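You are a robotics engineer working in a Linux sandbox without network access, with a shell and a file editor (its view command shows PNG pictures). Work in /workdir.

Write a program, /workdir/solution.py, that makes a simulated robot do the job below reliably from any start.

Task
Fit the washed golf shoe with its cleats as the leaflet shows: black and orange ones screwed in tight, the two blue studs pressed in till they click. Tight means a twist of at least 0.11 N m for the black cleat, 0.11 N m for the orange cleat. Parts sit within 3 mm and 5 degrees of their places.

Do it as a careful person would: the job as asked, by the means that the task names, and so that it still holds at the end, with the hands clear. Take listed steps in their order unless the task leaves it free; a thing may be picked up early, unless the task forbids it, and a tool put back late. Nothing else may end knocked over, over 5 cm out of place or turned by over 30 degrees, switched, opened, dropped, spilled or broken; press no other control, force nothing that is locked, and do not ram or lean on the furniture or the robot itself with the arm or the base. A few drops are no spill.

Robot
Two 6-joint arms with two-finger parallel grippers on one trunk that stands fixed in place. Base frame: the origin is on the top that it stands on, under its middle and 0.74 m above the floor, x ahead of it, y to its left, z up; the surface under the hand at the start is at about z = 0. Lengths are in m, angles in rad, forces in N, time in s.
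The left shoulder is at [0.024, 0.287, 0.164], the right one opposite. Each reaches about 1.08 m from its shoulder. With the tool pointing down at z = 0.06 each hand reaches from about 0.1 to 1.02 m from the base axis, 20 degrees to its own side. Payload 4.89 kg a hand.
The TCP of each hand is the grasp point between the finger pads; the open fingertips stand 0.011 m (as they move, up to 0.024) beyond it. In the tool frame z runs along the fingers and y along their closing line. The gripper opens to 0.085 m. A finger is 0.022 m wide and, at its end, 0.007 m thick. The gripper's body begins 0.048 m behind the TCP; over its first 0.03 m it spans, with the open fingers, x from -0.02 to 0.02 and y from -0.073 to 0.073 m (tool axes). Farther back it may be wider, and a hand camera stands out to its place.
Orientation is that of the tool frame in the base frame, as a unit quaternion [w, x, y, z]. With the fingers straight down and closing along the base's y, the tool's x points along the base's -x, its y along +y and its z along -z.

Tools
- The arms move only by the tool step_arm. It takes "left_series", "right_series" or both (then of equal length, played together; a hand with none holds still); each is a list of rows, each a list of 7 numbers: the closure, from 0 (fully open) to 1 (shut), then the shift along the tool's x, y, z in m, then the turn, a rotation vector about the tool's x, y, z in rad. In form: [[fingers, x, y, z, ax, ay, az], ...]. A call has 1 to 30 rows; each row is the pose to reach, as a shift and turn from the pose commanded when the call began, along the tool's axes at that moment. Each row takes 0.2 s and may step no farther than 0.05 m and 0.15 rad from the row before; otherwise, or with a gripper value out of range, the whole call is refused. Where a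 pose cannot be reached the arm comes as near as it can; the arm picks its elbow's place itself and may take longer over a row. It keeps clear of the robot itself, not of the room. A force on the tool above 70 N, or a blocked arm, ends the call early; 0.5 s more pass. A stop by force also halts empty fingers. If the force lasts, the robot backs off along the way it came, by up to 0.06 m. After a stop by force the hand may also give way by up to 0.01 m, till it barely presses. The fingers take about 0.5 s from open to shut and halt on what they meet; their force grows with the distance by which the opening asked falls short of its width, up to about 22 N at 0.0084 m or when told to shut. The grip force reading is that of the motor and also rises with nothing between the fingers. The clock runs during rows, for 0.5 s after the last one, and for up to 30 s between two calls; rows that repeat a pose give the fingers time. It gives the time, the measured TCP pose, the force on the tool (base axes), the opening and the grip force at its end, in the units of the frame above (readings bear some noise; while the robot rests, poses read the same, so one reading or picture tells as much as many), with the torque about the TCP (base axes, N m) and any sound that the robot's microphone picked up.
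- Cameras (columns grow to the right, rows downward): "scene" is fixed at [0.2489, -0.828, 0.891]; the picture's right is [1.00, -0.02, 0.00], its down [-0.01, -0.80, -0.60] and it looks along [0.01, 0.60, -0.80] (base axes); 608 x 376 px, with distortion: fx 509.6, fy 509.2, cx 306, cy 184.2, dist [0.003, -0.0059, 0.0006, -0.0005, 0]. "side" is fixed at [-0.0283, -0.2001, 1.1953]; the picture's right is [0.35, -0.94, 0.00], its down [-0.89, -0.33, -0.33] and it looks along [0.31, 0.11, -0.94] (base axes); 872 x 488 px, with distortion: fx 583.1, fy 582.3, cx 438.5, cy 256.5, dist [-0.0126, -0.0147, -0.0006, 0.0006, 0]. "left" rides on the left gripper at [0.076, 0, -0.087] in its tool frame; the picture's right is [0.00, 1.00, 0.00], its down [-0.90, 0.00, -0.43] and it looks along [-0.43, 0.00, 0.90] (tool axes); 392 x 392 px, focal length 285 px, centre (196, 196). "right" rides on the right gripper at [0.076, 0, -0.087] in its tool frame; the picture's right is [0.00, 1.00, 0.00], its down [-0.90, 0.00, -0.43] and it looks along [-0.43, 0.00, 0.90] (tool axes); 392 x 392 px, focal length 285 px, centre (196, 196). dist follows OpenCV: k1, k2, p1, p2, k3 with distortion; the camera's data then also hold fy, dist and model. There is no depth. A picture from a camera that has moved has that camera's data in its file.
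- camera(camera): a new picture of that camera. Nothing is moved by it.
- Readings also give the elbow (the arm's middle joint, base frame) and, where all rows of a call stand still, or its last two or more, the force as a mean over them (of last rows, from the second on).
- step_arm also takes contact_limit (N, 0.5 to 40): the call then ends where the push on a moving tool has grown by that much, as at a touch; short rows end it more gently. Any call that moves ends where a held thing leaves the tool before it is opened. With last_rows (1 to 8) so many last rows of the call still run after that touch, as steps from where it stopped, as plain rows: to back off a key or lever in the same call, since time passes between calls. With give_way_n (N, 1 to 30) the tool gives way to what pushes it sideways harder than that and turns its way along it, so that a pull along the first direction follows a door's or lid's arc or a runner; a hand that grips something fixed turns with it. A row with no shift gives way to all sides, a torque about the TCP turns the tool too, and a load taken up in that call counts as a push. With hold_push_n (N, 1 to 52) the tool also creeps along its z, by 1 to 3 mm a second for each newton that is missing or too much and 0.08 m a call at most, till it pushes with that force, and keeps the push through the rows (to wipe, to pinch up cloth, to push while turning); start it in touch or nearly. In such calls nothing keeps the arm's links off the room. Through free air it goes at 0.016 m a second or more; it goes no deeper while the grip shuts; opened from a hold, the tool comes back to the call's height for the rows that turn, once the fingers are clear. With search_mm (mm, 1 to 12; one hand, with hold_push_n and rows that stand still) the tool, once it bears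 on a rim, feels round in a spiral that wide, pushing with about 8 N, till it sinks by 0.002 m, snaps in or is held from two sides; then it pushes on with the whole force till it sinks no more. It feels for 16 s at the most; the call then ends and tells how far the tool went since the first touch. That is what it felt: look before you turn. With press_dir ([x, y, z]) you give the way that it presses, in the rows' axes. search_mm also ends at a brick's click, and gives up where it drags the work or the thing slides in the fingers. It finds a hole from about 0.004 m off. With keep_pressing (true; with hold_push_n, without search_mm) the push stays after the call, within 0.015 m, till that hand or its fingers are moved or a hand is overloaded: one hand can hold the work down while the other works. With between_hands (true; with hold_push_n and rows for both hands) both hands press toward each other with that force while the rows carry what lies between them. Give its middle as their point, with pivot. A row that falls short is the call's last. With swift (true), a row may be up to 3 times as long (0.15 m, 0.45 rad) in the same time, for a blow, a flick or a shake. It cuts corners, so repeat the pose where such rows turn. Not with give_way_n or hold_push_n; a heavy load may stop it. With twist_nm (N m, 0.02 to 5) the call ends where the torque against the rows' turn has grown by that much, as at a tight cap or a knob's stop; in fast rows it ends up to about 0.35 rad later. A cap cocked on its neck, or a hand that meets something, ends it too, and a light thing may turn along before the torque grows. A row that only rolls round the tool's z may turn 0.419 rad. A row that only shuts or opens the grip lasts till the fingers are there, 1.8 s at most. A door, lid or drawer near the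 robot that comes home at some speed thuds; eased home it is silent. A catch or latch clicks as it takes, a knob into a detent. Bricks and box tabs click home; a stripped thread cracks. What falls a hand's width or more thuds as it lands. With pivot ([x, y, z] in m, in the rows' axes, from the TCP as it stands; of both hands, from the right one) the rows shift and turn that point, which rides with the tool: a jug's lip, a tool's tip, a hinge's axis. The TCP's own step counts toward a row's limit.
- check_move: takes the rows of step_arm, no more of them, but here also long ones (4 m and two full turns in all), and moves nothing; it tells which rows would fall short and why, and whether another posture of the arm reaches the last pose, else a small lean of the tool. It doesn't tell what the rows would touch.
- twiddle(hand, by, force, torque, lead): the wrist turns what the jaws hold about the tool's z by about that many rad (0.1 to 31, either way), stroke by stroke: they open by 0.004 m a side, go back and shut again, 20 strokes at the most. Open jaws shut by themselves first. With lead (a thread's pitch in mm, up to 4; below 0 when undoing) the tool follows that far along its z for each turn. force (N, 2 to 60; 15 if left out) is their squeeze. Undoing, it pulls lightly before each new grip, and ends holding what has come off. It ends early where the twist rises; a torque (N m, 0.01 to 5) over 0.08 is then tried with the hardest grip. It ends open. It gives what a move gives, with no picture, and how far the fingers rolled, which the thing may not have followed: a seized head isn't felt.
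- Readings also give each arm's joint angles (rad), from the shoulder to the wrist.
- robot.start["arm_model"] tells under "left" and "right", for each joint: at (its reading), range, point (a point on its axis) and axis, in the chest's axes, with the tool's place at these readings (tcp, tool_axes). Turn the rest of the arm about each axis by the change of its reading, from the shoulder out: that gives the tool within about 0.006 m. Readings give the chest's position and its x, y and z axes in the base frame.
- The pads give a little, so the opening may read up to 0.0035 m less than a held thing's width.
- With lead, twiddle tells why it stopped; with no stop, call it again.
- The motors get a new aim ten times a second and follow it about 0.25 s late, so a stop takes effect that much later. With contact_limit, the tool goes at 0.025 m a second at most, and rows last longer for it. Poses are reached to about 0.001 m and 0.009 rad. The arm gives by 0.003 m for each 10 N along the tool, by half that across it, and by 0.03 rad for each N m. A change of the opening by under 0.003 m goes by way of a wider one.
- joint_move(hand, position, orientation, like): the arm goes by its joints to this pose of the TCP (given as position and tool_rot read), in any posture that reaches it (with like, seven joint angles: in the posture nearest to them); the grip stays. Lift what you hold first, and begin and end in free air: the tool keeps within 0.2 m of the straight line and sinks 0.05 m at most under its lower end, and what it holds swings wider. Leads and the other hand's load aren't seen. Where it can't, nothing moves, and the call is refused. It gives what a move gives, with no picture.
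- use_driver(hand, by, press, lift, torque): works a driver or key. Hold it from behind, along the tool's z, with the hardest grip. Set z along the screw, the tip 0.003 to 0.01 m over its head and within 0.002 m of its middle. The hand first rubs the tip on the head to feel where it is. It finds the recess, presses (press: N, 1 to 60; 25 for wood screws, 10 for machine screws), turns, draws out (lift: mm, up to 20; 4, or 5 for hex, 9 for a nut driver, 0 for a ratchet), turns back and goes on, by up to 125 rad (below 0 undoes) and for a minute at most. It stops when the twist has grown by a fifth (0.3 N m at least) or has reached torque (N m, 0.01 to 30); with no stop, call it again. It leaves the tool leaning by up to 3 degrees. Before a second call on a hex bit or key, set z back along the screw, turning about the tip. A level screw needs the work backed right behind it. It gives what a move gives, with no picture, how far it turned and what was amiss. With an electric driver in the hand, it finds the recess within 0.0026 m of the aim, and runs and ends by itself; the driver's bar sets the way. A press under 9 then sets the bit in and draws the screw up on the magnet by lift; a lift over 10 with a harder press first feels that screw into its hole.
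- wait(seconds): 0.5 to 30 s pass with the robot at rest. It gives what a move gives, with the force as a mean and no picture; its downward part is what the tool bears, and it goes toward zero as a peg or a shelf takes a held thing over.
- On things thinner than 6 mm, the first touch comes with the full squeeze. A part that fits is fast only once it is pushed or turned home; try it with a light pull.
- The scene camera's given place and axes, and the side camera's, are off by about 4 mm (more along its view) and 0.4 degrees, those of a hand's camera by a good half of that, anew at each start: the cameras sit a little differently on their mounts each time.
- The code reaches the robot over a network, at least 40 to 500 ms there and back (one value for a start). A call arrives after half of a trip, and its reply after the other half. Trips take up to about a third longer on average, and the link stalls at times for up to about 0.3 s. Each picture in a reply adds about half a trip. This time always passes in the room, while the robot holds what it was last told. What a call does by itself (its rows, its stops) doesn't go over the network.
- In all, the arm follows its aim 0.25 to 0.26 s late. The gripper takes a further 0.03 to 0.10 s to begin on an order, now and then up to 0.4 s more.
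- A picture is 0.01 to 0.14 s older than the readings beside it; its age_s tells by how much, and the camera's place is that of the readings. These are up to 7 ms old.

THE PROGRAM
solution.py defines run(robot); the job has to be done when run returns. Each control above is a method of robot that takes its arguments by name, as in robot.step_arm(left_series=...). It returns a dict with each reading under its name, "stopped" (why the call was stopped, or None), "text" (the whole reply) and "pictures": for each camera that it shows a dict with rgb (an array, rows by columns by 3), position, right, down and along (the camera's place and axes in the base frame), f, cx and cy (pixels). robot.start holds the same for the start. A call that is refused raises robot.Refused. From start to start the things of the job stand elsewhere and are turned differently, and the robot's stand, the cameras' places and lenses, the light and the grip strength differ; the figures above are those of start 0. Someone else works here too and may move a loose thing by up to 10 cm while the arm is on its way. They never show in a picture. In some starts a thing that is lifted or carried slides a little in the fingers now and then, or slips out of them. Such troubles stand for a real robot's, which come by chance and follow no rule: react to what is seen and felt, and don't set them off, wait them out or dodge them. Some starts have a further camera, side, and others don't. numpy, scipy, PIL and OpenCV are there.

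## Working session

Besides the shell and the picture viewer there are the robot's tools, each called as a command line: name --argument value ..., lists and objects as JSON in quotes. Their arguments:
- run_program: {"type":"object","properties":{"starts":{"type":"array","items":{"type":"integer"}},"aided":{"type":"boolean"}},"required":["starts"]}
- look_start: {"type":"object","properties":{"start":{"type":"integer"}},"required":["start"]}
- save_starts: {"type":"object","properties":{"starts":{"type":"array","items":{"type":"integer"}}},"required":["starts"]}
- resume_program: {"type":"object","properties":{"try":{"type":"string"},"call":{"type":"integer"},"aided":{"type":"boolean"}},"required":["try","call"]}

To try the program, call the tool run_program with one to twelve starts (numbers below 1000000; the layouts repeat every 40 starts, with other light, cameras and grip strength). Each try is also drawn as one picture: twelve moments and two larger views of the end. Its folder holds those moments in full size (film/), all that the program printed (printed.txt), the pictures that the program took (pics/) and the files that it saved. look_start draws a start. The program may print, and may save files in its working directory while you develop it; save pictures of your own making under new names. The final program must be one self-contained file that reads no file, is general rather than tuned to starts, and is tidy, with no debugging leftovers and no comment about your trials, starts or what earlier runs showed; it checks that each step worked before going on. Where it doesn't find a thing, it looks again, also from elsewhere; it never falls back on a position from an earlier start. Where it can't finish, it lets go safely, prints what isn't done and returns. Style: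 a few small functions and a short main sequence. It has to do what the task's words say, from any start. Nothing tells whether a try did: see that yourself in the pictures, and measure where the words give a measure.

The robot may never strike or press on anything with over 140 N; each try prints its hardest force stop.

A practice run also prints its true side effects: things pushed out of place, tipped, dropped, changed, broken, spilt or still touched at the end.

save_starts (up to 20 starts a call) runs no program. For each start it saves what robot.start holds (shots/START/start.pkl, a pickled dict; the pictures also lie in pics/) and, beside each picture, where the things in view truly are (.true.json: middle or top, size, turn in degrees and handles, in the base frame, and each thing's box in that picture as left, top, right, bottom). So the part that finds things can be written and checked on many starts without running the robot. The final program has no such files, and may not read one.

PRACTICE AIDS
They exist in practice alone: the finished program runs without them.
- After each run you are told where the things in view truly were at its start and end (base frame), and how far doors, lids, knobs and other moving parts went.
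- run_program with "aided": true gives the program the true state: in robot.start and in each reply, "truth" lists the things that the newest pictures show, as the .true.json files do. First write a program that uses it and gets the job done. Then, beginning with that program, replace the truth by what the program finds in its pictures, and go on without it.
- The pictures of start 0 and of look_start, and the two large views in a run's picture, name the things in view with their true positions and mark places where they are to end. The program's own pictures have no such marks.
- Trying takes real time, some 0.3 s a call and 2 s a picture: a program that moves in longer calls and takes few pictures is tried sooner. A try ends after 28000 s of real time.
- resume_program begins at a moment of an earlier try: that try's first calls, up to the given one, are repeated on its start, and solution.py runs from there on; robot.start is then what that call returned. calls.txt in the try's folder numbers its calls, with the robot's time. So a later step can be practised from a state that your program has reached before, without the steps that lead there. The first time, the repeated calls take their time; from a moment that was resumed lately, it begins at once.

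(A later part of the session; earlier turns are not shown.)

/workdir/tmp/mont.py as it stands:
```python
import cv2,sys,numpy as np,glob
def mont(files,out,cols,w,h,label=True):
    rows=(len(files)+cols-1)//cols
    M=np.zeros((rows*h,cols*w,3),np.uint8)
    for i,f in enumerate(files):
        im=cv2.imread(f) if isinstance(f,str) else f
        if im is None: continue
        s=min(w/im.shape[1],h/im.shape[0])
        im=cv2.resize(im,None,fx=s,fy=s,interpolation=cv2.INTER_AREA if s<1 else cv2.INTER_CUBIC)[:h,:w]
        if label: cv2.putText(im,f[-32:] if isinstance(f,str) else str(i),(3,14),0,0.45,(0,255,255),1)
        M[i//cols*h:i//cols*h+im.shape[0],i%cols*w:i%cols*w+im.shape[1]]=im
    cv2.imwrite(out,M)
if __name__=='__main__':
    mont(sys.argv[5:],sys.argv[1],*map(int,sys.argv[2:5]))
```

View /workdir/tmp/m.png

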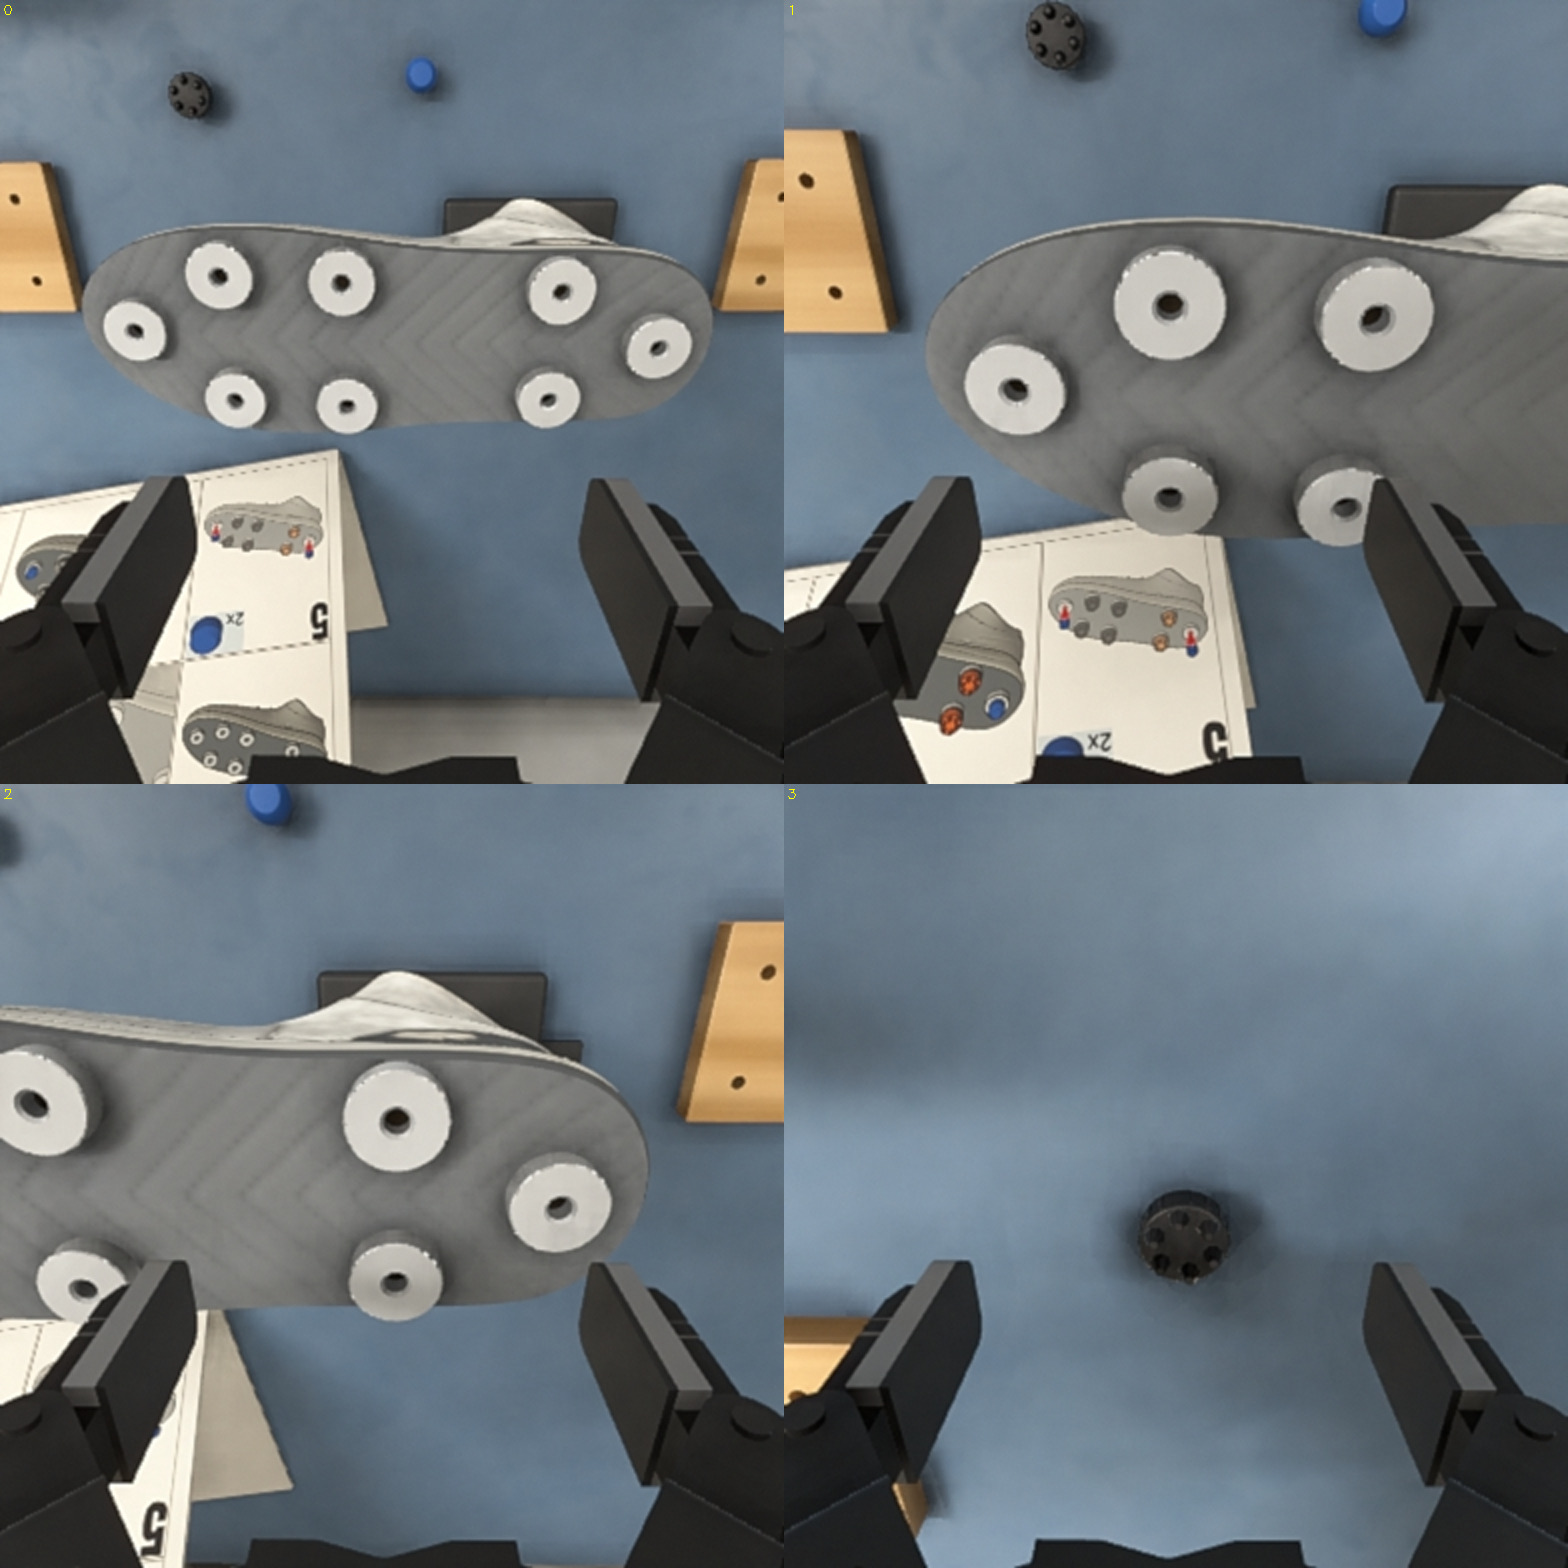

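View /workdir/runs/003_start0/film.png

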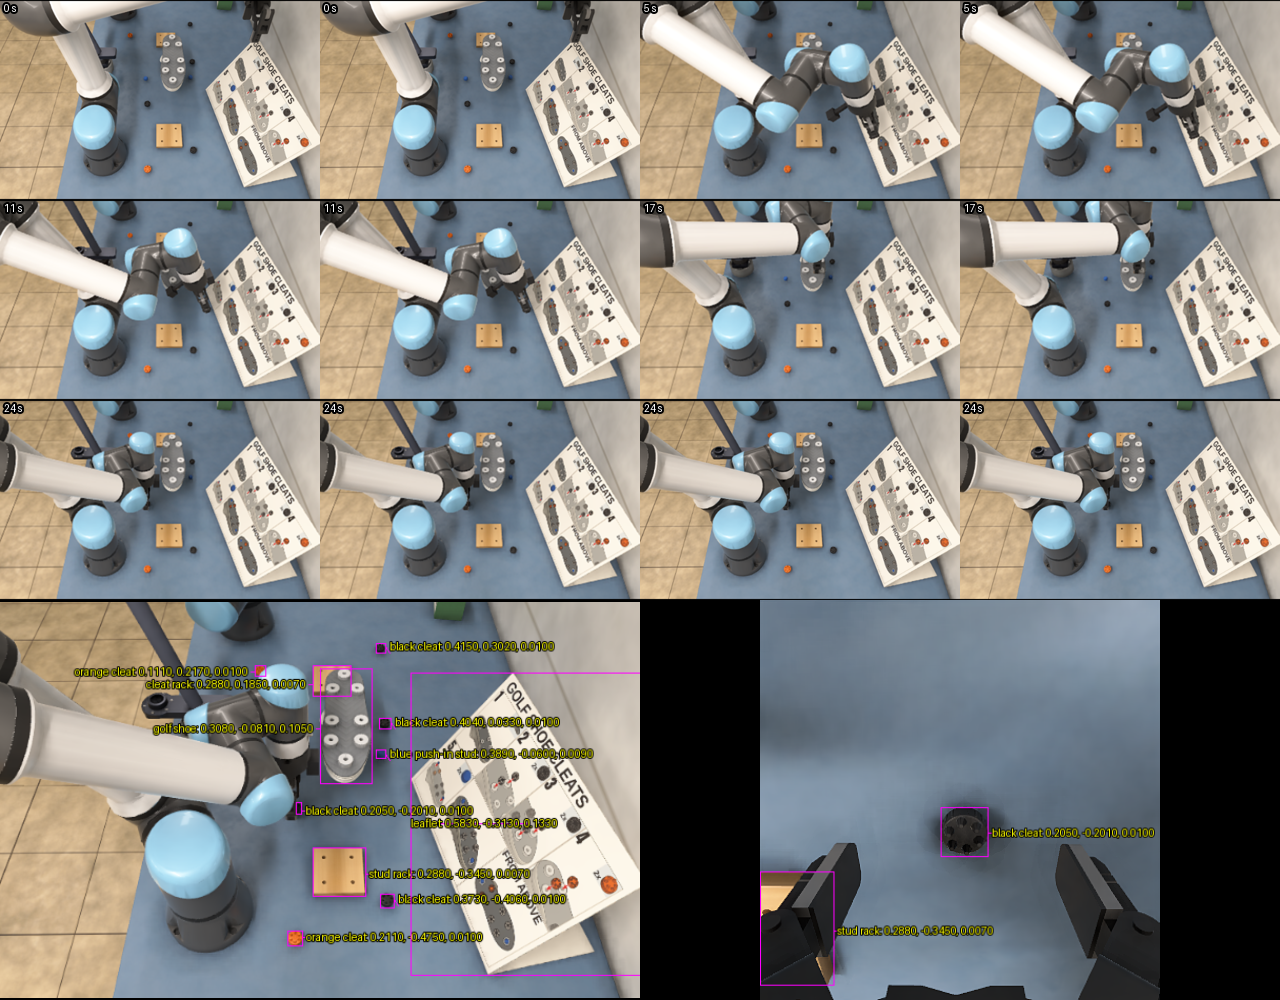

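```bash
cd /workdir; mkdir -p dev; cat > dev/base.py <<'E'
import numpy as np, pickle
from scipy.spatial.transform import Rotation as Rot
np.set_printoptions(precision=4,suppress=True,linewidth=200)
DOWN=np.diag([-1.,1,-1])
def rz(a): return Rot.from_euler('z',a,degrees=True).as_matrix()
def ry(a): return Rot.from_euler('y',a,degrees=True).as_matrix()
def rx(a): return Rot.from_euler('x',a,degrees=True).as_matrix()
def quat(R):
    x,y,z,w=Rot.from_matrix(R).as_quat(); return [w,x,y,z]
class Bot:
    def __init__(s,robot):
        s.robot=robot; s.r=robot.start; s.grip={h:(0 if s.r[h+'_grasp_force']<5 and s.r[h+'_opening']>0.08 else 1) for h in('left','right')}; s.log=[]
    def pose(s,h):
        q=s.r[h+'_tool_rot']
        return np.array(s.r[h+'_position']),Rot.from_quat([q[1],q[2],q[3],q[0]]).as_matrix()
    def show(s,h,tag=''):
        r=s.r
        extra=[l for l in r['text'].split('\n') if not l.startswith(('clock','left_','right_','chest','left joints','right joints'))]
        print(tag,r['clock'],r[h+'_position'],r[h+'_tool_rot'],'F',r[h+'_wrist_force'],'T',r[h+'_wrist_torque'],'o',r[h+'_opening'],r[h+'_grasp_force'],r['stopped'],extra)
    def call(s,name,h,tag=None,**kw):
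        s.r=getattr(s.robot,name)(**kw); s.show(h,tag or name); return s.r
    def go(s,h,p=None,R=None,g=None,step=0.045,hold=2,tag='go',**kw):
        p0,R0=s.pose(h)
        if p is None: p=p0
        if R is None: R=R0
        if g is not None: s.grip[h]=g
        g=s.grip[h]
        d=R0.T@(np.array(p)-p0); w=Rot.from_matrix(R0.T@R).as_rotvec()
        n=min(int(max(np.linalg.norm(d)/step,np.linalg.norm(w)/0.14))+1,30-hold)
        rows=[[g,*(d*(i+1)/n),*(w*(i+1)/n)] for i in range(n)]
        rows+=[rows[-1]]*hold
        return s.call('step_arm',h,tag,**{h+'_series':[[float(v) for v in r] for r in rows]},**kw)
    def fine(s,h,p,R,g=None,**kw):
        s.go(h,p,R,g,hold=3,**kw); s.go(h,p,R,hold=2,tag='fine')
    def pic(s,cam,tag=''):
        c=s.robot.camera(camera=cam)
        d=dict(c['pictures'][cam]); d['tag']=tag; d['cam']=cam
        d['read']={k:v for k,v in s.r.items() if k not in('pictures','text')}
        d['reply']={k:v for k,v in c.items() if k not in('pictures',)}
        s.log.append(d); pickle.dump(s.log,open('log.pkl','wb'))
        return d
def closure(w): return float(np.clip(1-w/0.085,0,1))
E
cat > dev/e1.py <<'E'
def run(robot):
    b=Bot(robot); h='right'
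    b.go(h,[0.33,-0.2,0.35],DOWN,hold=0)
    for i in range(3): b.call('wait',h,seconds=0.5)
    b.go(h,[0.33,-0.2,0.35],DOWN,hold=0)
    for i in range(2): b.call('wait',h,seconds=0.5)
    b.go('left',[0.35,0.4,0.35],DOWN)
    for yaw,p in[(0,[0.31,-0.08,0.30]),(0,[0.31,-0.14,0.21]),(0,[0.31,-0.02,0.21]),(80,[0.31,-0.08,0.26]),(160,[0.31,-0.08,0.26]),(80,[0.31,-0.14,0.21]),(0,[0.31,-0.08,0.26]),(-80,[0.31,-0.08,0.26])]:
        b.fine(h,p,rz(yaw)@DOWN); b.pic(h,'cal')
    for g in (0.2,0.4,0.5,0.6,0.7,0.8,1.0):
        b.go(h,g=g,hold=3)
    b.pic(h,'shut')
    b.go(h,[0.205,-0.201,0.25],DOWN,g=0.45)
    b.fine(h,[0.205,-0.201,0.07],DOWN); b.pic(h,'above')
    b.fine(h,[0.205,-0.201,0.034],DOWN); b.pic(h,'at')
    b.go(h,g=1,hold=4); b.pic(h,'grip')
    b.go(h,[0.205,-0.201,0.30],DOWN); b.pic(h,'held')
    b.fine(h,[0.35,-0.1,0.35],rz(90)@DOWN)
    # left camera looks along -y
    R=rz(-90)@ry(-65)@DOWN
    tgt=np.array([0.35,-0.1,0.325])
    R=rz(-90)@ry(-65)@rz(180)@DOWN
    print(robot.check_move(left_series=[[0,0,0,0,0,0,0]])['text'])
    b.pic('scene');b.pic('side')
E
cat dev/base.py dev/e1.py > solution.py
```

```text
(no output)
```

run_program --starts '[0]'

```text
start 0: the program ran to its end; ended at 89 s after 56 calls; force stops 0; side effects: golf black2 is still touched; picture: runs/004_start0/film.png
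truly, at the start (base frame, m): black cleat middle [0.404, 0.033, 0.01], turned -85.0 degrees; black cleat middle [0.415, 0.302, 0.01], turned -26.0 degrees; black cleat middle [0.205, -0.201, 0.01], turned 10.0 degrees; black cleat middle [0.373, -0.406, 0.01], turned 133.0 degrees; orange cleat middle [0.111, 0.217, 0.01], turned -65.0 degrees; orange cleat middle [0.211, -0.475, 0.01], turned 89.0 degrees; blue push-in stud middle [0.195, -0.066, 0.009], turned 167.0 degrees; blue push-in stud middle [0.389, -0.06, 0.009], turned 161.0 degrees; leaflet middle [0.583, -0.313, 0.133], turned -79.0 degrees; golf shoe middle [0.308, -0.081, 0.105], turned -90.0 degrees; cleat rack middle [0.288, 0.185, 0.007], turned -90.0 degrees
truly, at the end (base frame, m): black cleat middle [0.404, 0.033, 0.01], turned -85.0 degrees; black cleat middle [0.415, 0.302, 0.01], turned -26.0 degrees; black cleat middle [0.35, -0.1, 0.326], turned 100.0 degrees; black cleat middle [0.373, -0.406, 0.01], turned 133.0 degrees; orange cleat middle [0.111, 0.217, 0.01], turned -65.0 degrees; orange cleat middle [0.211, -0.475, 0.01], turned 89.0 degrees; blue push-in stud middle [0.195, -0.066, 0.009], turned 167.0 degrees; blue push-in stud middle [0.389, -0.06, 0.009], turned 161.0 degrees; golf shoe middle [0.308, -0.081, 0.105], turned -90.0 degrees; cleat rack middle [0.288, 0.185, 0.007], turned -90.0 degrees; leaflet middle [0.583, -0.313, 0.133], turned -79.0 degrees; stud rack middle [0.288, -0.345, 0.007], turned -90.0 degrees; shoelace carton middle [0.618, 0.49, 0.03], turned -97.0 degrees
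0.003, 0.0, 1.0, -0.001] F [-0.3, 0.5, -0.2] T [-0.02, 0.01, -0.01] o 0.0853 0.0 None []
fine 45.9 [0.3098, -0.0794, 0.2603] [0.002, 0.0, 1.0, -0.001] F [0.2, 0.5, -0.2] T [-0.01, 0.0, -0.02] o 0.0853 0.0 None []
go 49.9 [0.3101, -0.0807, 0.2586] [0.001, 0.644, 0.765, 0.001] F [0.3, -0.5, 0.0] T [-0.03, 0.02, 0.02] o 0.0853 0.0 None []
fine 51.4 [0.3101, -0.0794, 0.2601] [0.001, 0.644, 0.765, 0.001] F [0.1, -0.6, -0.8] T [-0.01, 0.0, -0.02] o 0.0853 0.1 None []
go 53.8 [0.3103, -0.0794, 0.2602] [-0.002, 0.644, 0.765, -0.001] F [-0.1, -0.6, -0.5] T [-0.01, -0.01, 0.04] o 0.0681 0.1 None []
go 55.6 [0.3102, -0.0794, 0.2601] [-0.002, 0.644, 0.765, -0.001] F [0.9, -0.6, -0.7] T [-0.02, 0.02, 0.0] o 0.0514 0.1 None []
go 57.4 [0.3102, -0.0794, 0.2601] [-0.003, 0.644, 0.765, -0.002] F [-0.1, -0.4, 0.0] T [0.0, -0.03, 0.04] o 0.0432 0.0 None []
go 59.3 [0.3102, -0.0794, 0.2601] [-0.003, 0.644, 0.765, -0.002] F [0.4, -0.1, 0.8] T [-0.02, 0.02, 0.01] o 0.0342 0.0 None []
go 61.1 [0.3102, -0.0794, 0.26] [-0.003, 0.644, 0.765, -0.002] F [0.9, -0.1, -0.7] T [0.03, 0.02, 0.0] o 0.0253 0.0 None []
go 62.8 [0.3102, -0.0794, 0.26] [-0.003, 0.644, 0.765, -0.002] F [0.1, 0.2, -0.1] T [-0.03, 0.0, 0.02] o 0.0169 0.0 None []
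go 64.7 [0.3102, -0.0794, 0.2599] [-0.003, 0.644, 0.765, -0.002] F [-1.1, 0.3, -0.1] T [-0.01, 0.03, 0.01] o 0.0 17.3 None []
go 68.5 [0.2042, -0.2002, 0.2481] [0.003, -0.003, 1.0, 0.001] F [0.6, 0.0, -0.4] T [0.01, -0.01, 0.01] o 0.0471 0.1 None []
go 70.7 [0.2056, -0.2033, 0.0738] [0.001, 0.002, 1.0, -0.001] F [-0.5, -0.2, 0.2] T [0.0, -0.01, 0.01] o 0.0471 0.2 None []
fine 72.3 [0.2052, -0.2006, 0.0696] [0.001, 0.002, 1.0, -0.001] F [-1.1, -0.4, -0.5] T [0.03, -0.01, 0.0] o 0.0471 0.1 None []
go 74.6 [0.2035, -0.2005, 0.0343] [-0.003, -0.003, 1.0, 0.004] F [0.0, 0.2, -0.4] T [-0.01, 0.01, 0.0] o 0.0471 0.1 None []
fine 76.0 [0.2047, -0.201, 0.0339] [0.001, 0.002, 1.0, -0.001] F [0.5, -0.7, 0.1] T [0.01, -0.02, -0.02] o 0.0471 0.0 None []
go 78.8 [0.2046, -0.201, 0.0339] [0.001, 0.002, 1.0, -0.001] F [0.1, 0.0, 0.4] T [0.02, -0.03, 0.03] o 0.0232 22.0 None []
go 81.8 [0.2043, -0.202, 0.2996] [-0.001, -0.003, 1.0, 0.0] F [0.3, 0.7, -0.2] T [0.02, -0.01, -0.02] o 0.0232 21.6 None []
go 86.2 [0.3539, -0.0977, 0.3477] [-0.001, -0.705, 0.71, -0.001] F [0.8, -0.4, -0.5] T [0.0, -0.02, 0.06] o 0.0232 21.9 None []
fine 87.7 [0.3494, -0.1005, 0.35] [0.001, 0.708, -0.707, 0.001] F [-0.4, 0.2, -1.0] T [0.02, 0.01, 0.04] o 0.0232 22.2 None []
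every row is in reach
```

```bash
cd /workdir; ls runs/004_start0; head -24 runs/004_start0/printed.txt | cut -c1-100; python3 - <<'E'
import cv2,sys,glob,pickle
sys.path.insert(0,'tmp')
from mont import mont
L=pickle.load(open('runs/004_start0/log.pkl','rb'))
print([l['tag'] for l in L]); print(L[0]['reply'])
ims=[l['rgb'][...,::-1].copy() for l in L]
mont([ims[3],ims[8],ims[9],ims[10],ims[11],ims[12],ims[13],ims[14]],'tmp/m.png',4,480,480)
E
```

```text
calls.txt
film
film.png
log.pkl
pics
printed.txt
solution.py
go 1.9 [0.3305, -0.1973, 0.3535] [0.001, 0.0, 1.0, 0.0] F [0.5, 0.2, 0.1] T [0.0, -0.04, -0.03] o 0.
wait 3.3 [0.3309, -0.1974, 0.3536] [0.0, 0.0, 1.0, 0.0] F [0.6, -0.5, 0.3] T [-0.01, 0.0, -0.02] o 0
wait 4.7 [0.3309, -0.1974, 0.3536] [0.0, 0.0, 1.0, 0.0] F [0.0, -0.4, 0.5] T [0.03, -0.05, 0.0] o 0.
wait 6.0 [0.3309, -0.1974, 0.3536] [0.0, 0.0, 1.0, 0.0] F [0.7, 0.4, -0.4] T [-0.02, -0.02, -0.02] o
go 7.2 [0.3296, -0.2013, 0.349] [0.0, 0.0, 1.0, 0.0] F [-1.1, -0.5, 0.1] T [-0.01, 0.02, -0.02] o 0.
wait 8.5 [0.3297, -0.2013, 0.349] [0.0, 0.0, 1.0, 0.0] F [0.1, 0.3, 0.3] T [0.0, 0.01, 0.01] o 0.085
wait 9.9 [0.3297, -0.2013, 0.349] [0.0, 0.0, 1.0, 0.0] F [-0.1, 0.2, 0.8] T [0.02, -0.02, 0.02] o 0.
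go 12.5 [0.3484, 0.4005, 0.3516] [0.0, 0.0, 1.0, 0.0] F [0.1, 0.4, -0.6] T [0.03, 0.03, 0.0] o 0.085
go 14.6 [0.3134, -0.0809, 0.2951] [0.0, 0.0, 1.0, 0.0] F [-0.3, -0.1, -0.3] T [0.02, 0.0, 0.04] o 0.
fine 16.1 [0.3085, -0.0797, 0.3006] [0.0, 0.0, 1.0, 0.0] F [-0.4, -0.8, -0.4] T [-0.01, 0.02, 0.0] o
go 18.7 [0.3065, -0.1389, 0.2127] [0.0, 0.0, 1.0, 0.0] F [-0.5, 0.5, -0.7] T [-0.04, 0.06, 0.04] o 0
fine 20.2 [0.3104, -0.141, 0.2096] [0.0, 0.0, 1.0, 0.0] F [-0.5, 0.5, 0.4] T [-0.01, -0.03, 0.02] o 
go 22.7 [0.3098, -0.019, 0.2083] [0.0, 0.0, 1.0, 0.0] F [-0.5, 0.2, -0.4] T [-0.02, -0.01, 0.03] o 0
fine 24.1 [0.3107, -0.021, 0.2103] [0.0, 0.0, 1.0, 0.0] F [0.9, 0.1, 0.3] T [0.0, 0.02, -0.03] o 0.0
go 28.2 [0.3108, -0.08, 0.2603] [-0.001, -0.643, 0.765, -0.002] F [-0.2, 0.5, 0.2] T [-0.04, 0.03, -
fine 29.7 [0.3098, -0.0802, 0.2601] [0.002, -0.643, 0.765, 0.002] F [-1.0, -0.4, 0.1] T [-0.01, 0.0,
go 33.6 [0.3087, -0.0812, 0.2607] [-0.001, 0.984, -0.177, 0.0] F [0.2, 0.1, -0.5] T [-0.03, 0.01, 0.
fine 35.1 [0.3104, -0.0794, 0.2593] [-0.001, 0.985, -0.173, -0.001] F [0.3, -0.4, 0.2] T [-0.01, 0.0
go 39.0 [0.3099, -0.1392, 0.2104] [-0.002, -0.646, 0.764, 0.0] F [-0.2, 0.0, -0.3] T [0.0, 0.01, -0.
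fine 40.5 [0.3099, -0.1409, 0.2101] [0.001, -0.642, 0.767, -0.003] F [-0.3, -0.7, 0.6] T [0.0, -0.01
go 44.5 [0.3115, -0.0803, 0.261] [-0.003, 0.0, 1.0, -0.001] F [-0.3, 0.5, -0.2] T [-0.02, 0.01, -0.0
fine 45.9 [0.3098, -0.0794, 0.2603] [0.002, 0.0, 1.0, -0.001] F [0.2, 0.5, -0.2] T [-0.01, 0.0, -0.0
go 49.9 [0.3101, -0.0807, 0.2586] [0.001, 0.644, 0.765, 0.001] F [0.3, -0.5, 0.0] T [-0.03, 0.02, 0.
fine 51.4 [0.3101, -0.0794, 0.2601] [0.001, 0.644, 0.765, 0.001] F [0.1, -0.6, -0.8] T [-0.01, 0.0, 
['cal', 'cal', 'cal', 'cal', 'cal', 'cal', 'cal', 'cal', 'shut', 'above', 'at', 'grip', 'held', '', '']
{'stopped': None, 'text': 'taken', 'taken': ''}
```

View /workdir/tmp/m.png

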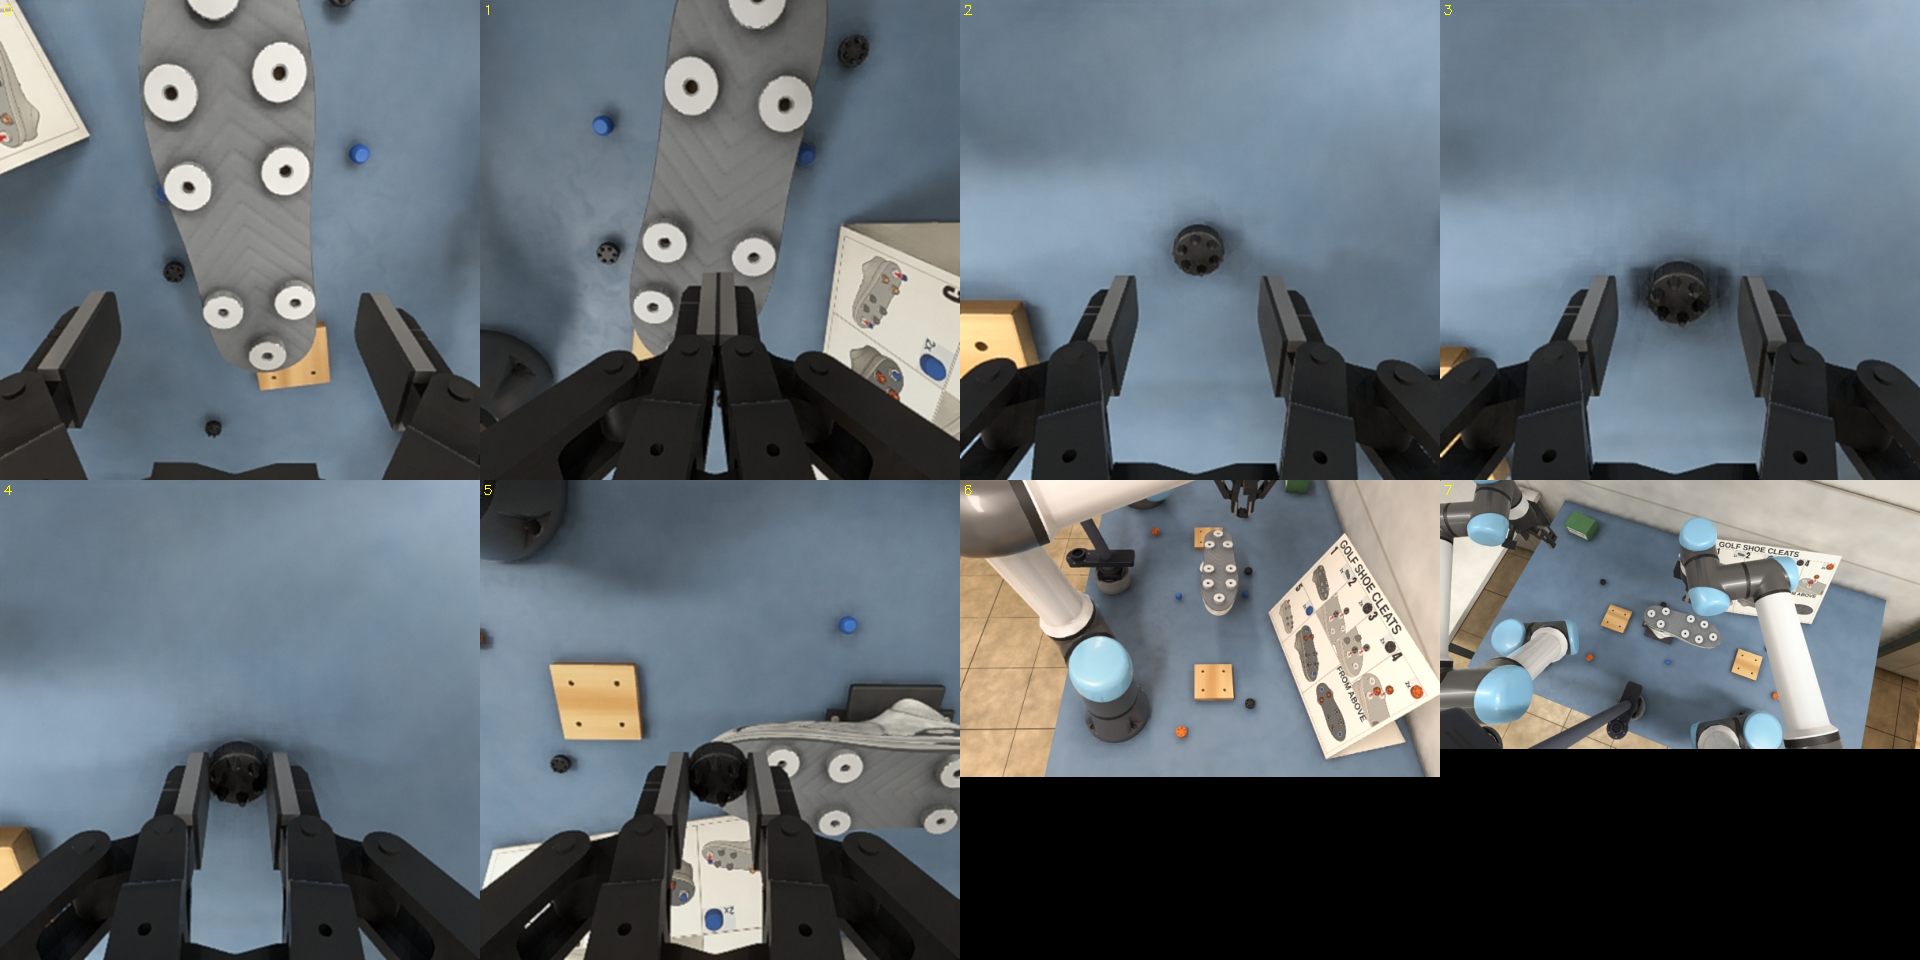

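```bash
cd /workdir; cat > dev/e2.py <<'E'
def run(robot):
    b=Bot(robot); h='right'
    P,R=b.pose(h); R=DOWN.copy()
    def mv(d,w=(0,0,0),n=None,hold=0,**kw):
        nonlocal P,R
        d=np.array(d,float); w=np.array(w,float)
        if n is None: n=int(max(np.linalg.norm(d)/0.045,np.linalg.norm(w)/0.14))+1
        rows=[[0,*map(float,R.T@d*(i+1)/n),*map(float,w*(i+1)/n)] for i in range(n)]; rows+=[rows[-1]]*hold
        b.r=robot.step_arm(right_series=rows,**kw)
        P=P+d; R=R@Rot.from_rotvec(w).as_matrix()
        p,Q=b.pose(h)
        print('d',(d*1000).round(1),'n',n,hold,'err',((p-P)*1000).round(1),(Rot.from_matrix(Q@R.T).as_rotvec()*1000).round(0),kw)
    mv([-0.15,0.08,-0.1])
    for i in range(2): mv([0,0,0])
    for i in range(4): mv([0.001,0,0])
    for i in range(3): mv([0,0.0003,0])
    for i in range(4): mv([0,0,-0.005])
    mv([0,0,0.1]); mv([0,0,-0.1]); mv([0,0,0.1],n=20); mv([0,0,-0.1],n=20)
    mv([0,0,0.1],hold=4); mv([0,0,-0.1],hold=4)
    for i in range(3): mv([0,0,-0.02],contact_limit=10)
    for i in range(3): mv([0,0,0.02],n=4)
    for i in range(3): mv([0,0,0],[0,0,0.5])
    mv([0,0,0],[0,0,-1.5])
    for i in range(3): mv([0,0,0],[0.005,0,0])
    for i in range(3): mv([0,-0.1,0])
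    for i in range(3): mv([0,0.1,0])
E
cat dev/base.py dev/e2.py > solution.py
```

```text
(no output)
```

run_program --starts '[0]'

```text
start 0: the program ran to its end; ended at 63 s after 39 calls; force stops 0; side effects: none; picture: runs/005_start0/film.png
truly, at the start (base frame, m): black cleat middle [0.404, 0.033, 0.01], turned -85.0 degrees; black cleat middle [0.415, 0.302, 0.01], turned -26.0 degrees; black cleat middle [0.205, -0.201, 0.01], turned 10.0 degrees; black cleat middle [0.373, -0.406, 0.01], turned 133.0 degrees; orange cleat middle [0.111, 0.217, 0.01], turned -65.0 degrees; orange cleat middle [0.211, -0.475, 0.01], turned 89.0 degrees; blue push-in stud middle [0.195, -0.066, 0.009], turned 167.0 degrees; blue push-in stud middle [0.389, -0.06, 0.009], turned 161.0 degrees; leaflet middle [0.583, -0.313, 0.133], turned -79.0 degrees; golf shoe middle [0.308, -0.081, 0.105], turned -90.0 degrees; cleat rack middle [0.288, 0.185, 0.007], turned -90.0 degrees
truly, at the end (base frame, m): black cleat middle [0.404, 0.033, 0.01], turned -85.0 degrees; black cleat middle [0.415, 0.302, 0.01], turned -26.0 degrees; black cleat middle [0.205, -0.201, 0.01], turned 10.0 degrees; black cleat middle [0.373, -0.406, 0.01], turned 133.0 degrees; orange cleat middle [0.111, 0.217, 0.01], turned -65.0 degrees; orange cleat middle [0.211, -0.475, 0.01], turned 89.0 degrees; blue push-in stud middle [0.195, -0.066, 0.009], turned 167.0 degrees; blue push-in stud middle [0.389, -0.06, 0.009], turned 161.0 degrees; golf shoe middle [0.308, -0.081, 0.105], turned -90.0 degrees; leaflet middle [0.583, -0.313, 0.133], turned -79.0 degrees; stud rack middle [0.288, -0.345, 0.007], turned -90.0 degrees; cleat rack middle [0.288, 0.185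, 0.007], turned -90.0 degrees
d [-150.   80. -100.] n 5 0 err [0.5 2.9 3.3] [-4. -2.  0.] {}
d [0. 0. 0.] n 1 0 err [1.  2.7 3.7] [0. 0. 0.] {}
d [0. 0. 0.] n 1 0 err [1.  2.7 3.7] [0. 0. 0.] {}
d [1. 0. 0.] n 1 0 err [1.1 1.7 2.7] [0. 0. 0.] {}
d [1. 0. 0.] n 1 0 err [0.1 1.9 1.6] [0. 0. 0.] {}
d [1. 0. 0.] n 1 0 err [-1.   1.9  1.6] [0. 0. 0.] {}
d [1. 0. 0.] n 1 0 err [0.2 0.8 0.8] [0. 0. 0.] {}
d [0.  0.3 0. ] n 1 0 err [0.1 0.4 0.9] [0. 0. 0.] {}
d [0.  0.3 0. ] n 1 0 err [0.1 0.1 0.9] [0. 0. 0.] {}
d [0.  0.3 0. ] n 1 0 err [ 0.1 -0.2  0.9] [0. 0. 0.] {}
d [ 0.  0. -5.] n 1 0 err [-0.1 -0.1  0.7] [0. 0. 0.] {}
d [ 0.  0. -5.] n 1 0 err [ 0.2 -0.1  0.9] [0. 0. 0.] {}
d [ 0.  0. -5.] n 1 0 err [0.2 0.1 0.4] [0. 0. 0.] {}
d [ 0.  0. -5.] n 1 0 err [ 1.2 -0.1  0.3] [0. 0. 0.] {}
d [  0.   0. 100.] n 3 0 err [ 0.8 -0.1 -1.5] [ 2. -4.  0.] {}
d [   0.    0. -100.] n 3 0 err [-1.1 -2.3 -4.3] [0. 2. 0.] {}
d [  0.   0. 100.] n 20 0 err [0.7 0.2 0.7] [0. 0. 0.] {}
d [   0.    0. -100.] n 20 0 err [ 0.  -0.6  0.3] [0. 0. 0.] {}
d [  0.   0. 100.] n 3 4 err [ 0.6  1.8 -0.7] [0. 0. 0.] {}
d [   0.    0. -100.] n 3 4 err [1.1 0.2 0.8] [0. 0. 0.] {}
d [  0.   0. -20.] n 1 0 err [-0.9  1.1 -1.9] [0. 0. 0.] {'contact_limit': 10}
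d [  0.   0. -20.] n 1 0 err [ 0.  -0.9  0.1] [0. 0. 0.] {'contact_limit': 10}
d [  0.   0. -20.] n 1 0 err [-0.2 -0.6 -0.5] [0. 0. 0.] {'contact_limit': 10}
d [ 0.  0. 20.] n 4 0 err [ 0.1 -0.1 -0.6] [0. 0. 0.] {}
d [ 0.  0. 20.] n 4 0 err [ 1.   0.7 -1.4] [0. 0. 0.] {}
d [ 0.  0. 20.] n 4 0 err [ 0.7 -0.1  0.2] [0. 0. 0.] {}
d [0. 0. 0.] n 4 0 err [-0.3  0.8  0.8] [-2.  0. -1.] {}
d [0. 0. 0.] n 4 0 err [-0.4 -0.2  0.7] [-2.  1. -1.] {}
d [0. 0. 0.] n 4 0 err [-0.4  0.1  0.5] [-0.  3. -4.] {}
d [0. 0. 0.] n 11 0 err [-0.6  0.3 -0.2] [0. 0. 4.] {}
d [0. 0. 0.] n 1 0 err [-0.5  0.3 -0.2] [ 5. -0.  0.] {}
d [0. 0. 0.] n 1 0 err [-0.5  0.3 -0.3] [ 2. -0.  0.] {}
d [0. 0. 0.] n 1 0 err [ 0.6  0.4 -0.3] [-3.  0.  0.] {}
d [   0. -100.    0.] n 3 0 err [-0.6  0.4 -2. ] [ 1. -0.  0.] {}
d [   0. -100.    0.] n 3 0 err [ 2.6 -0.7  2.3] [ 1. -2.  0.] {}
d [   0. -100.    0.] n 3 0 err [1.  2.4 1.5] [ 1. -0.  0.] {}
d [  0. 100.   0.] n 3 0 err [ 0.7 -1.8  0.9] [-7.  0.  0.] {}
d [  0. 100.   0.] n 3 0 err [ 2.1 -0.7  1.5] [-7.  2. -0.] {}
d [  0. 100.   0.] n 3 0 err [ 2.  -0.4 -1.7] [-7.  0.  0.] {}
```

```bash
cd /workdir; head -14 $(ls -d runs/* | tail -1)/printed.txt
```

```text
d [-150.   80. -100.] n 5 0 err [0.5 2.9 3.3] [-4. -2.  0.] {}
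d [0. 0. 0.] n 1 0 err [1.  2.7 3.7] [0. 0. 0.] {}
d [0. 0. 0.] n 1 0 err [1.  2.7 3.7] [0. 0. 0.] {}
d [1. 0. 0.] n 1 0 err [1.1 1.7 2.7] [0. 0. 0.] {}
d [1. 0. 0.] n 1 0 err [0.1 1.9 1.6] [0. 0. 0.] {}
d [1. 0. 0.] n 1 0 err [-1.   1.9  1.6] [0. 0. 0.] {}
d [1. 0. 0.] n 1 0 err [0.2 0.8 0.8] [0. 0. 0.] {}
d [0.  0.3 0. ] n 1 0 err [0.1 0.4 0.9] [0. 0. 0.] {}
d [0.  0.3 0. ] n 1 0 err [0.1 0.1 0.9] [0. 0. 0.] {}
d [0.  0.3 0. ] n 1 0 err [ 0.1 -0.2  0.9] [0. 0. 0.] {}
d [ 0.  0. -5.] n 1 0 err [-0.1 -0.1  0.7] [0. 0. 0.] {}
d [ 0.  0. -5.] n 1 0 err [ 0.2 -0.1  0.9] [0. 0. 0.] {}
d [ 0.  0. -5.] n 1 0 err [0.2 0.1 0.4] [0. 0. 0.] {}
d [ 0.  0. -5.] n 1 0 err [ 1.2 -0.1  0.3] [0. 0. 0.] {}
```

```bash
cd /workdir; cat > dev/sock.py <<'E'
import numpy as np, cv2, pickle, sys
from scipy import ndimage as ndi, optimize as opt
from scipy.spatial.transform import Rotation as Rot
np.set_printoptions(precision=4,suppress=True,linewidth=200)
def axes(p):
    M=np.array([p['right'],p['down'],p['along']],float); u,_,v=np.linalg.svd(M); return u@v
def proj(p,X,M=None,c=None):
    M=axes(p) if M is None else M; c=p['position'] if c is None else c
    q=(X-c)@M.T
    return np.stack([p['cx']+p['f']*q[...,0]/q[...,2],p['cy']+p['f']*q[...,1]/q[...,2]],-1)
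def back(p,uv,z,M=None,c=None):
    M=axes(p) if M is None else M; c=p['position'] if c is None else c
    d=np.stack([(uv[...,0]-p['cx'])/p['f'],(uv[...,1]-p['cy'])/p['f'],np.ones(uv.shape[:-1])],-1)@M
    return c+d*((z-c[2])/d[...,2])[...,None]
def samp(g,uv): return ndi.map_coordinates(g,[uv[...,1],uv[...,0]],order=1,cval=np.nan)
def rim(p,X,r0,r1,sign):
    g=p['rgb'].astype(float).mean(2)
    a=np.linspace(0,2*np.pi,48,endpoint=False); U=np.stack([np.cos(a),np.sin(a),0*a],1)
    rs=np.arange(r0,r1,0.0001)
    X=np.array(X,float)
    for it in range(3):
        pr=samp(g,proj(p,X+U[:,None]*rs[None,:,None]))
        if np.isnan(pr).any(): return None
        d=sign*ndi.gaussian_filter1d(pr,4,axis=1,order=1)
        r=rs[d.argmax(1)]
        f=opt.least_squares(lambda x:U[:,:2]@x[:2]+x[2]-r,[0,0,np.median(r)],loss='cauchy',f_scale=2e-4)
        X[:2]+=f.x[:2]
    return X,f.x[2],np.median(np.abs(f.fun))
if __name__=='__main__':
    L=pickle.load(open('runs/004_start0/log.pkl','rb'))[:9]
    p=L[0]
    uv=np.array([[134,331],[219,276],[236,401],[342,283],[348,406],[562,291],[548,400],[659,347]])/2.
    S=back(p,uv,0.158)
    obs=[]
    for i,p in enumerate(L):
        for k,s in enumerate(S):
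            o=rim(p,s,0.009,0.017,-1)
            if o is None: continue
            h=rim(p,o[0],0.0015,0.006,1)
            if i in(0,1,4): print(i,k,o[0]*1000,round(o[1]*1000,2),round(o[2]*1000,2),(h[0]-o[0])[:2]*1000,round(h[1]*1000,2))
            if o[2]<2e-4 and abs(o[1]-0.013)<0.001: obs.append((i,k,proj(p,o[0])))
    def res(x):
        dR=Rot.from_rotvec(x[:3]).as_matrix(); X=x[6:].reshape(8,3); out=[]
        for i,k,u in obs:
            M=axes(L[i]); out.append(proj(L[i],X[k],dR@M,L[i]['position']+x[3:6]@M)-u)
        return np.r_[np.concatenate(out),x[:3]/0.004*0.15,x[3:6]/0.003*0.15]
    f=opt.least_squares(res,np.r_[np.zeros(6),S.ravel()],loss='soft_l1',f_scale=0.3,x_scale=1e-3)
    print(len(obs),np.degrees(f.x[:3]),f.x[3:6]*1000,np.sqrt(np.mean(f.fun**2)));print(f.x[6:].reshape(8,3)*1000)
    print(np.sqrt(np.diag(np.linalg.inv(f.jac.T@f.jac)))[:9]*0.15*1000)
    for l in L[:5]:
        q=l['read']['right_tool_rot'];R=Rot.from_quat([*q[1:],q[0]]).as_matrix()
        print((l['position']-l['read']['right_position'])@R,(axes(l)@R).ravel())
E
python3 dev/sock.py
```

```text
0 0 [ 312.8947 -186.0504  158.    ] 13.01 1.52 [0.7199 1.1787] 2.54
0 1 [ 293.3663 -150.5688  158.    ] 14.4 1.05 [-1.1676 -0.1648] 3.32
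0 2 [ 348.5988 -148.8814  158.    ] 15.38 0.79 [-1.4211  0.1278] 3.57
0 3 [ 293.4572 -100.216   158.    ] 12.92 2.12 [ 0.8589 -0.2093] 2.42
0 4 [ 349.4355 -101.2906  158.    ] 12.69 1.68 [0.568  0.1131] 2.92
0 5 [298.5435 -10.1644 158.    ] 15.14 1.22 [0.4895 0.7406] 3.46
0 6 [347.428   -8.9688 158.    ] 14.06 1.2 [0.4636 0.1328] 4.56
0 7 [320.1288  33.5707 158.    ] 11.52 1.43 [0.0424 0.3349] 2.1
1 0 [ 310.8677 -183.5605  158.    ] 13.44 0.99 [ 0.1048 -0.345 ] 2.42
1 1 [ 292.5791 -150.131   158.    ] 14.5 1.21 [-0.2768  0.2273] 3.45
1 2 [ 350.6202 -149.9838  158.    ] 12.82 1.37 [2.047  2.4538] 2.89
1 3 [290.0825 -99.3404 158.    ] 14.18 1.52 [0.4839 0.2614] 4.31
1 4 [349.1479 -99.2192 158.    ] 13.93 1.79 [-0.7712 -0.6938] 2.73
4 0 [ 317.3053 -189.2397  158.    ] 15.97 1.27 [ 0.2165 -0.421 ] 3.92
4 1 [ 295.2159 -155.7614  158.    ] 14.69 1.17 [-1.1668  3.6017] 3.18
4 2 [ 347.0368 -148.0321  158.    ] 12.33 1.82 [0.7415 0.9509] 2.29
4 3 [297.0771 -99.2277 158.    ] 13.39 1.25 [-0.3594  1.7231] 3.07
4 4 [350.0362 -98.5106 158.    ] 11.89 1.82 [1.2911 0.4215] 2.93
4 5 [298.1066  -6.839  158.    ] 15.19 2.39 [0.7592 1.6638] 2.68
4 6 [343.7175  -8.1213 158.    ] 11.72 1.8 [-0.6604  0.4136] 4.06
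4 7 [323.5485  35.1993 158.    ] 12.86 1.02 [ 0.4673 -0.1604] 2.47Traceback (most recent call last):
  File "/workdir/dev/sock.py", line 47, in <module>
    f=opt.least_squares(res,np.r_[np.zeros(6),S.ravel()],loss='soft_l1',f_scale=0.3,x_scale=1e-3)
    return func(*args, **kwargs)
    vector_fun = VectorFunction(
        fun_wrapped,
    ...<6 lines>...
        workers=workers
    )
    self._update_fun()
    ~~~~~~~~~~~~~~~~^^
    self.f = self.fun_wrapped(xp_copy(self.x))
             ~~~~~~~~~~~~~~~~^^^^^^^^^^^^^^^^^
    return np.atleast_1d(self.fun(x))
                         ~~~~~~~~^^^
    return self.f(x, *self.args, **self.kwargs)
           ~~~~~~^^^^^^^^^^^^^^^^^^^^^^^^^^^^^^
  File "/workdir/dev/sock.py", line 46, in res
    return np.r_[np.concatenate(out),x[:3]/0.004*0.15,x[3:6]/0.003*0.15]
                 ~~~~~~~~~~~~~~^^^^^
ValueError: need at least one array to concatenate
```

```bash
cd /workdir; python3 - <<'E'
s=open('dev/sock.py').read()
s=s.replace("    p=L[0]\n","    import json;p={k:np.array(v) for k,v in json.load(open('runs/003_start0/pics/016_right.json')).items()}\n")
open('dev/sock.py','w').write(s)
E
python3 dev/sock.py 2>&1 | tail -45
```

```text
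0 0 [ 299.2575 -188.6594  158.    ] 12.78 0.12 [-0.2648  0.1801] 3.1
0 1 [ 276.1492 -150.7398  158.    ] 13.19 0.11 [-0.2054  0.035 ] 3.38
0 2 [ 330.8995 -150.7354  158.    ] 13.18 0.1 [-0.3726 -0.1975] 3.32
0 3 [ 278.9217 -101.7628  158.    ] 13.28 0.14 [-0.1246 -0.0693] 3.14
0 4 [ 333.9155 -101.9216  158.    ] 13.28 0.11 [-0.1738 -0.1919] 3.24
0 5 [283.0901 -13.3745 158.    ] 13.33 0.07 [-0.1248 -0.1509] 3.25
0 6 [331.1971 -13.5008 158.    ] 13.28 0.12 [-0.0986 -0.2014] 3.24
0 7 [307.2641  29.8098 158.    ] 13.26 0.07 [-0.2015 -0.1357] 3.28
1 0 [ 297.8837 -190.1584  158.    ] 12.39 0.08 [-0.2932  0.2254] 3.12
1 1 [ 276.1854 -151.8095  158.    ] 13.01 0.09 [-0.1526  0.0945] 3.27
1 2 [ 330.15   -151.9884  158.    ] 13.01 0.15 [-0.3168  0.1019] 3.3
1 3 [ 279.1775 -103.1885  158.    ] 13.07 0.07 [-0.2752 -0.1406] 3.39
1 4 [ 333.5041 -103.3946  158.    ] 13.08 0.08 [-0.4102 -0.1366] 3.22
4 0 [ 299.1988 -188.512   158.    ] 13.22 2.18 [2.9666 0.5938] 3.76
4 1 [ 278.2778 -149.6262  158.    ] 13.19 0.09 [0.3987 0.0886] 3.14
4 2 [ 333.163  -149.8104  158.    ] 13.18 0.08 [0.1416 0.2638] 3.29
4 3 [ 280.8241 -100.711   158.    ] 13.25 0.06 [0.2093 0.0675] 3.21
4 4 [ 335.8105 -100.8329  158.    ] 13.24 0.06 [0.1727 0.0174] 3.18
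4 5 [284.9725 -12.4985 158.    ] 13.2 0.1 [ 0.2424 -0.2688] 3.12
4 6 [333.0132 -12.5813 158.    ] 13.12 0.11 [ 0.0078 -0.3344] 3.23
4 7 [309.237   30.3471 158.    ] 13.14 0.08 [ 0.0856 -0.5181] 3.24
58 [0.2034 0.0133 0.1818] [ 0.7588 -0.4916 -2.327 ] 0.13298569175504898
[[ 302.3168 -193.4909  148.7809]
 [ 276.6686 -151.5536  155.5209]
 [ 332.6785 -151.5771  155.2545]
 [ 279.3653 -101.4766  156.1667]
 [ 335.3946 -101.5243  156.0238]
 [ 283.2311  -11.5502  156.355 ]
 [ 332.2427  -11.5136  156.1696]
 [ 307.6806   32.2913  156.349 ]]
[0.4592 0.5541 0.4533 0.1148 1.1888 2.4852 0.1199 0.146  2.797 ]
[ 0.0752  0.0004 -0.0867] [ 0.0013  1.     -0.0001 -0.9039  0.0011 -0.4278 -0.4278  0.0007  0.9039]
[ 0.0754  0.0004 -0.0867] [ 0.0011  1.     -0.0002 -0.9038  0.001  -0.4279 -0.4279  0.0006  0.9038]
[ 0.0752  0.0005 -0.0865] [ 0.0014  1.     -0.0001 -0.9038  0.0012 -0.428  -0.428   0.0007  0.9038]
[ 0.075  -0.     -0.0866] [ 0.0012  1.     -0.0027 -0.9029 -0.     -0.4298 -0.4298  0.003   0.9029]
[ 0.0758 -0.0003 -0.0867] [ 0.0018  1.     -0.0004 -0.9022  0.0014 -0.4313 -0.4313  0.0011  0.9022]
```

```bash
cd /workdir; cat > dev/e3.py <<'E'
def run(robot):
    b=Bot(robot); h='right'
    b.go('left',[0.35,0.4,0.35],DOWN)
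    for yaw,lx,ly,y in[(0,0,0,-0.16),(0,30,0,-0.16),(0,-30,0,-0.16),(0,0,-30,-0.16),(0,0,25,-0.16),(0,0,25,-0.02),(0,0,-25,-0.02),(0,-30,0,-0.02),(0,30,0,-0.02),(90,0,0,-0.02),(90,30,0,-0.17),(170,0,0,-0.17),(170,0,0,-0.02),(80,0,0,-0.17),(0,0,0,-0.1),(-90,0,0,-0.17),(-90,-35,0,-0.17)]:
        R=rx(lx)@ry(ly)@rz(yaw)@DOWN
        b.go(h,np.array([0.305,y,0.157])-R@[0.015,0,0.065],R,hold=3); b.pic(h,'cal')
E
cat dev/base.py dev/e3.py > solution.py
```

```text
(no output)
```

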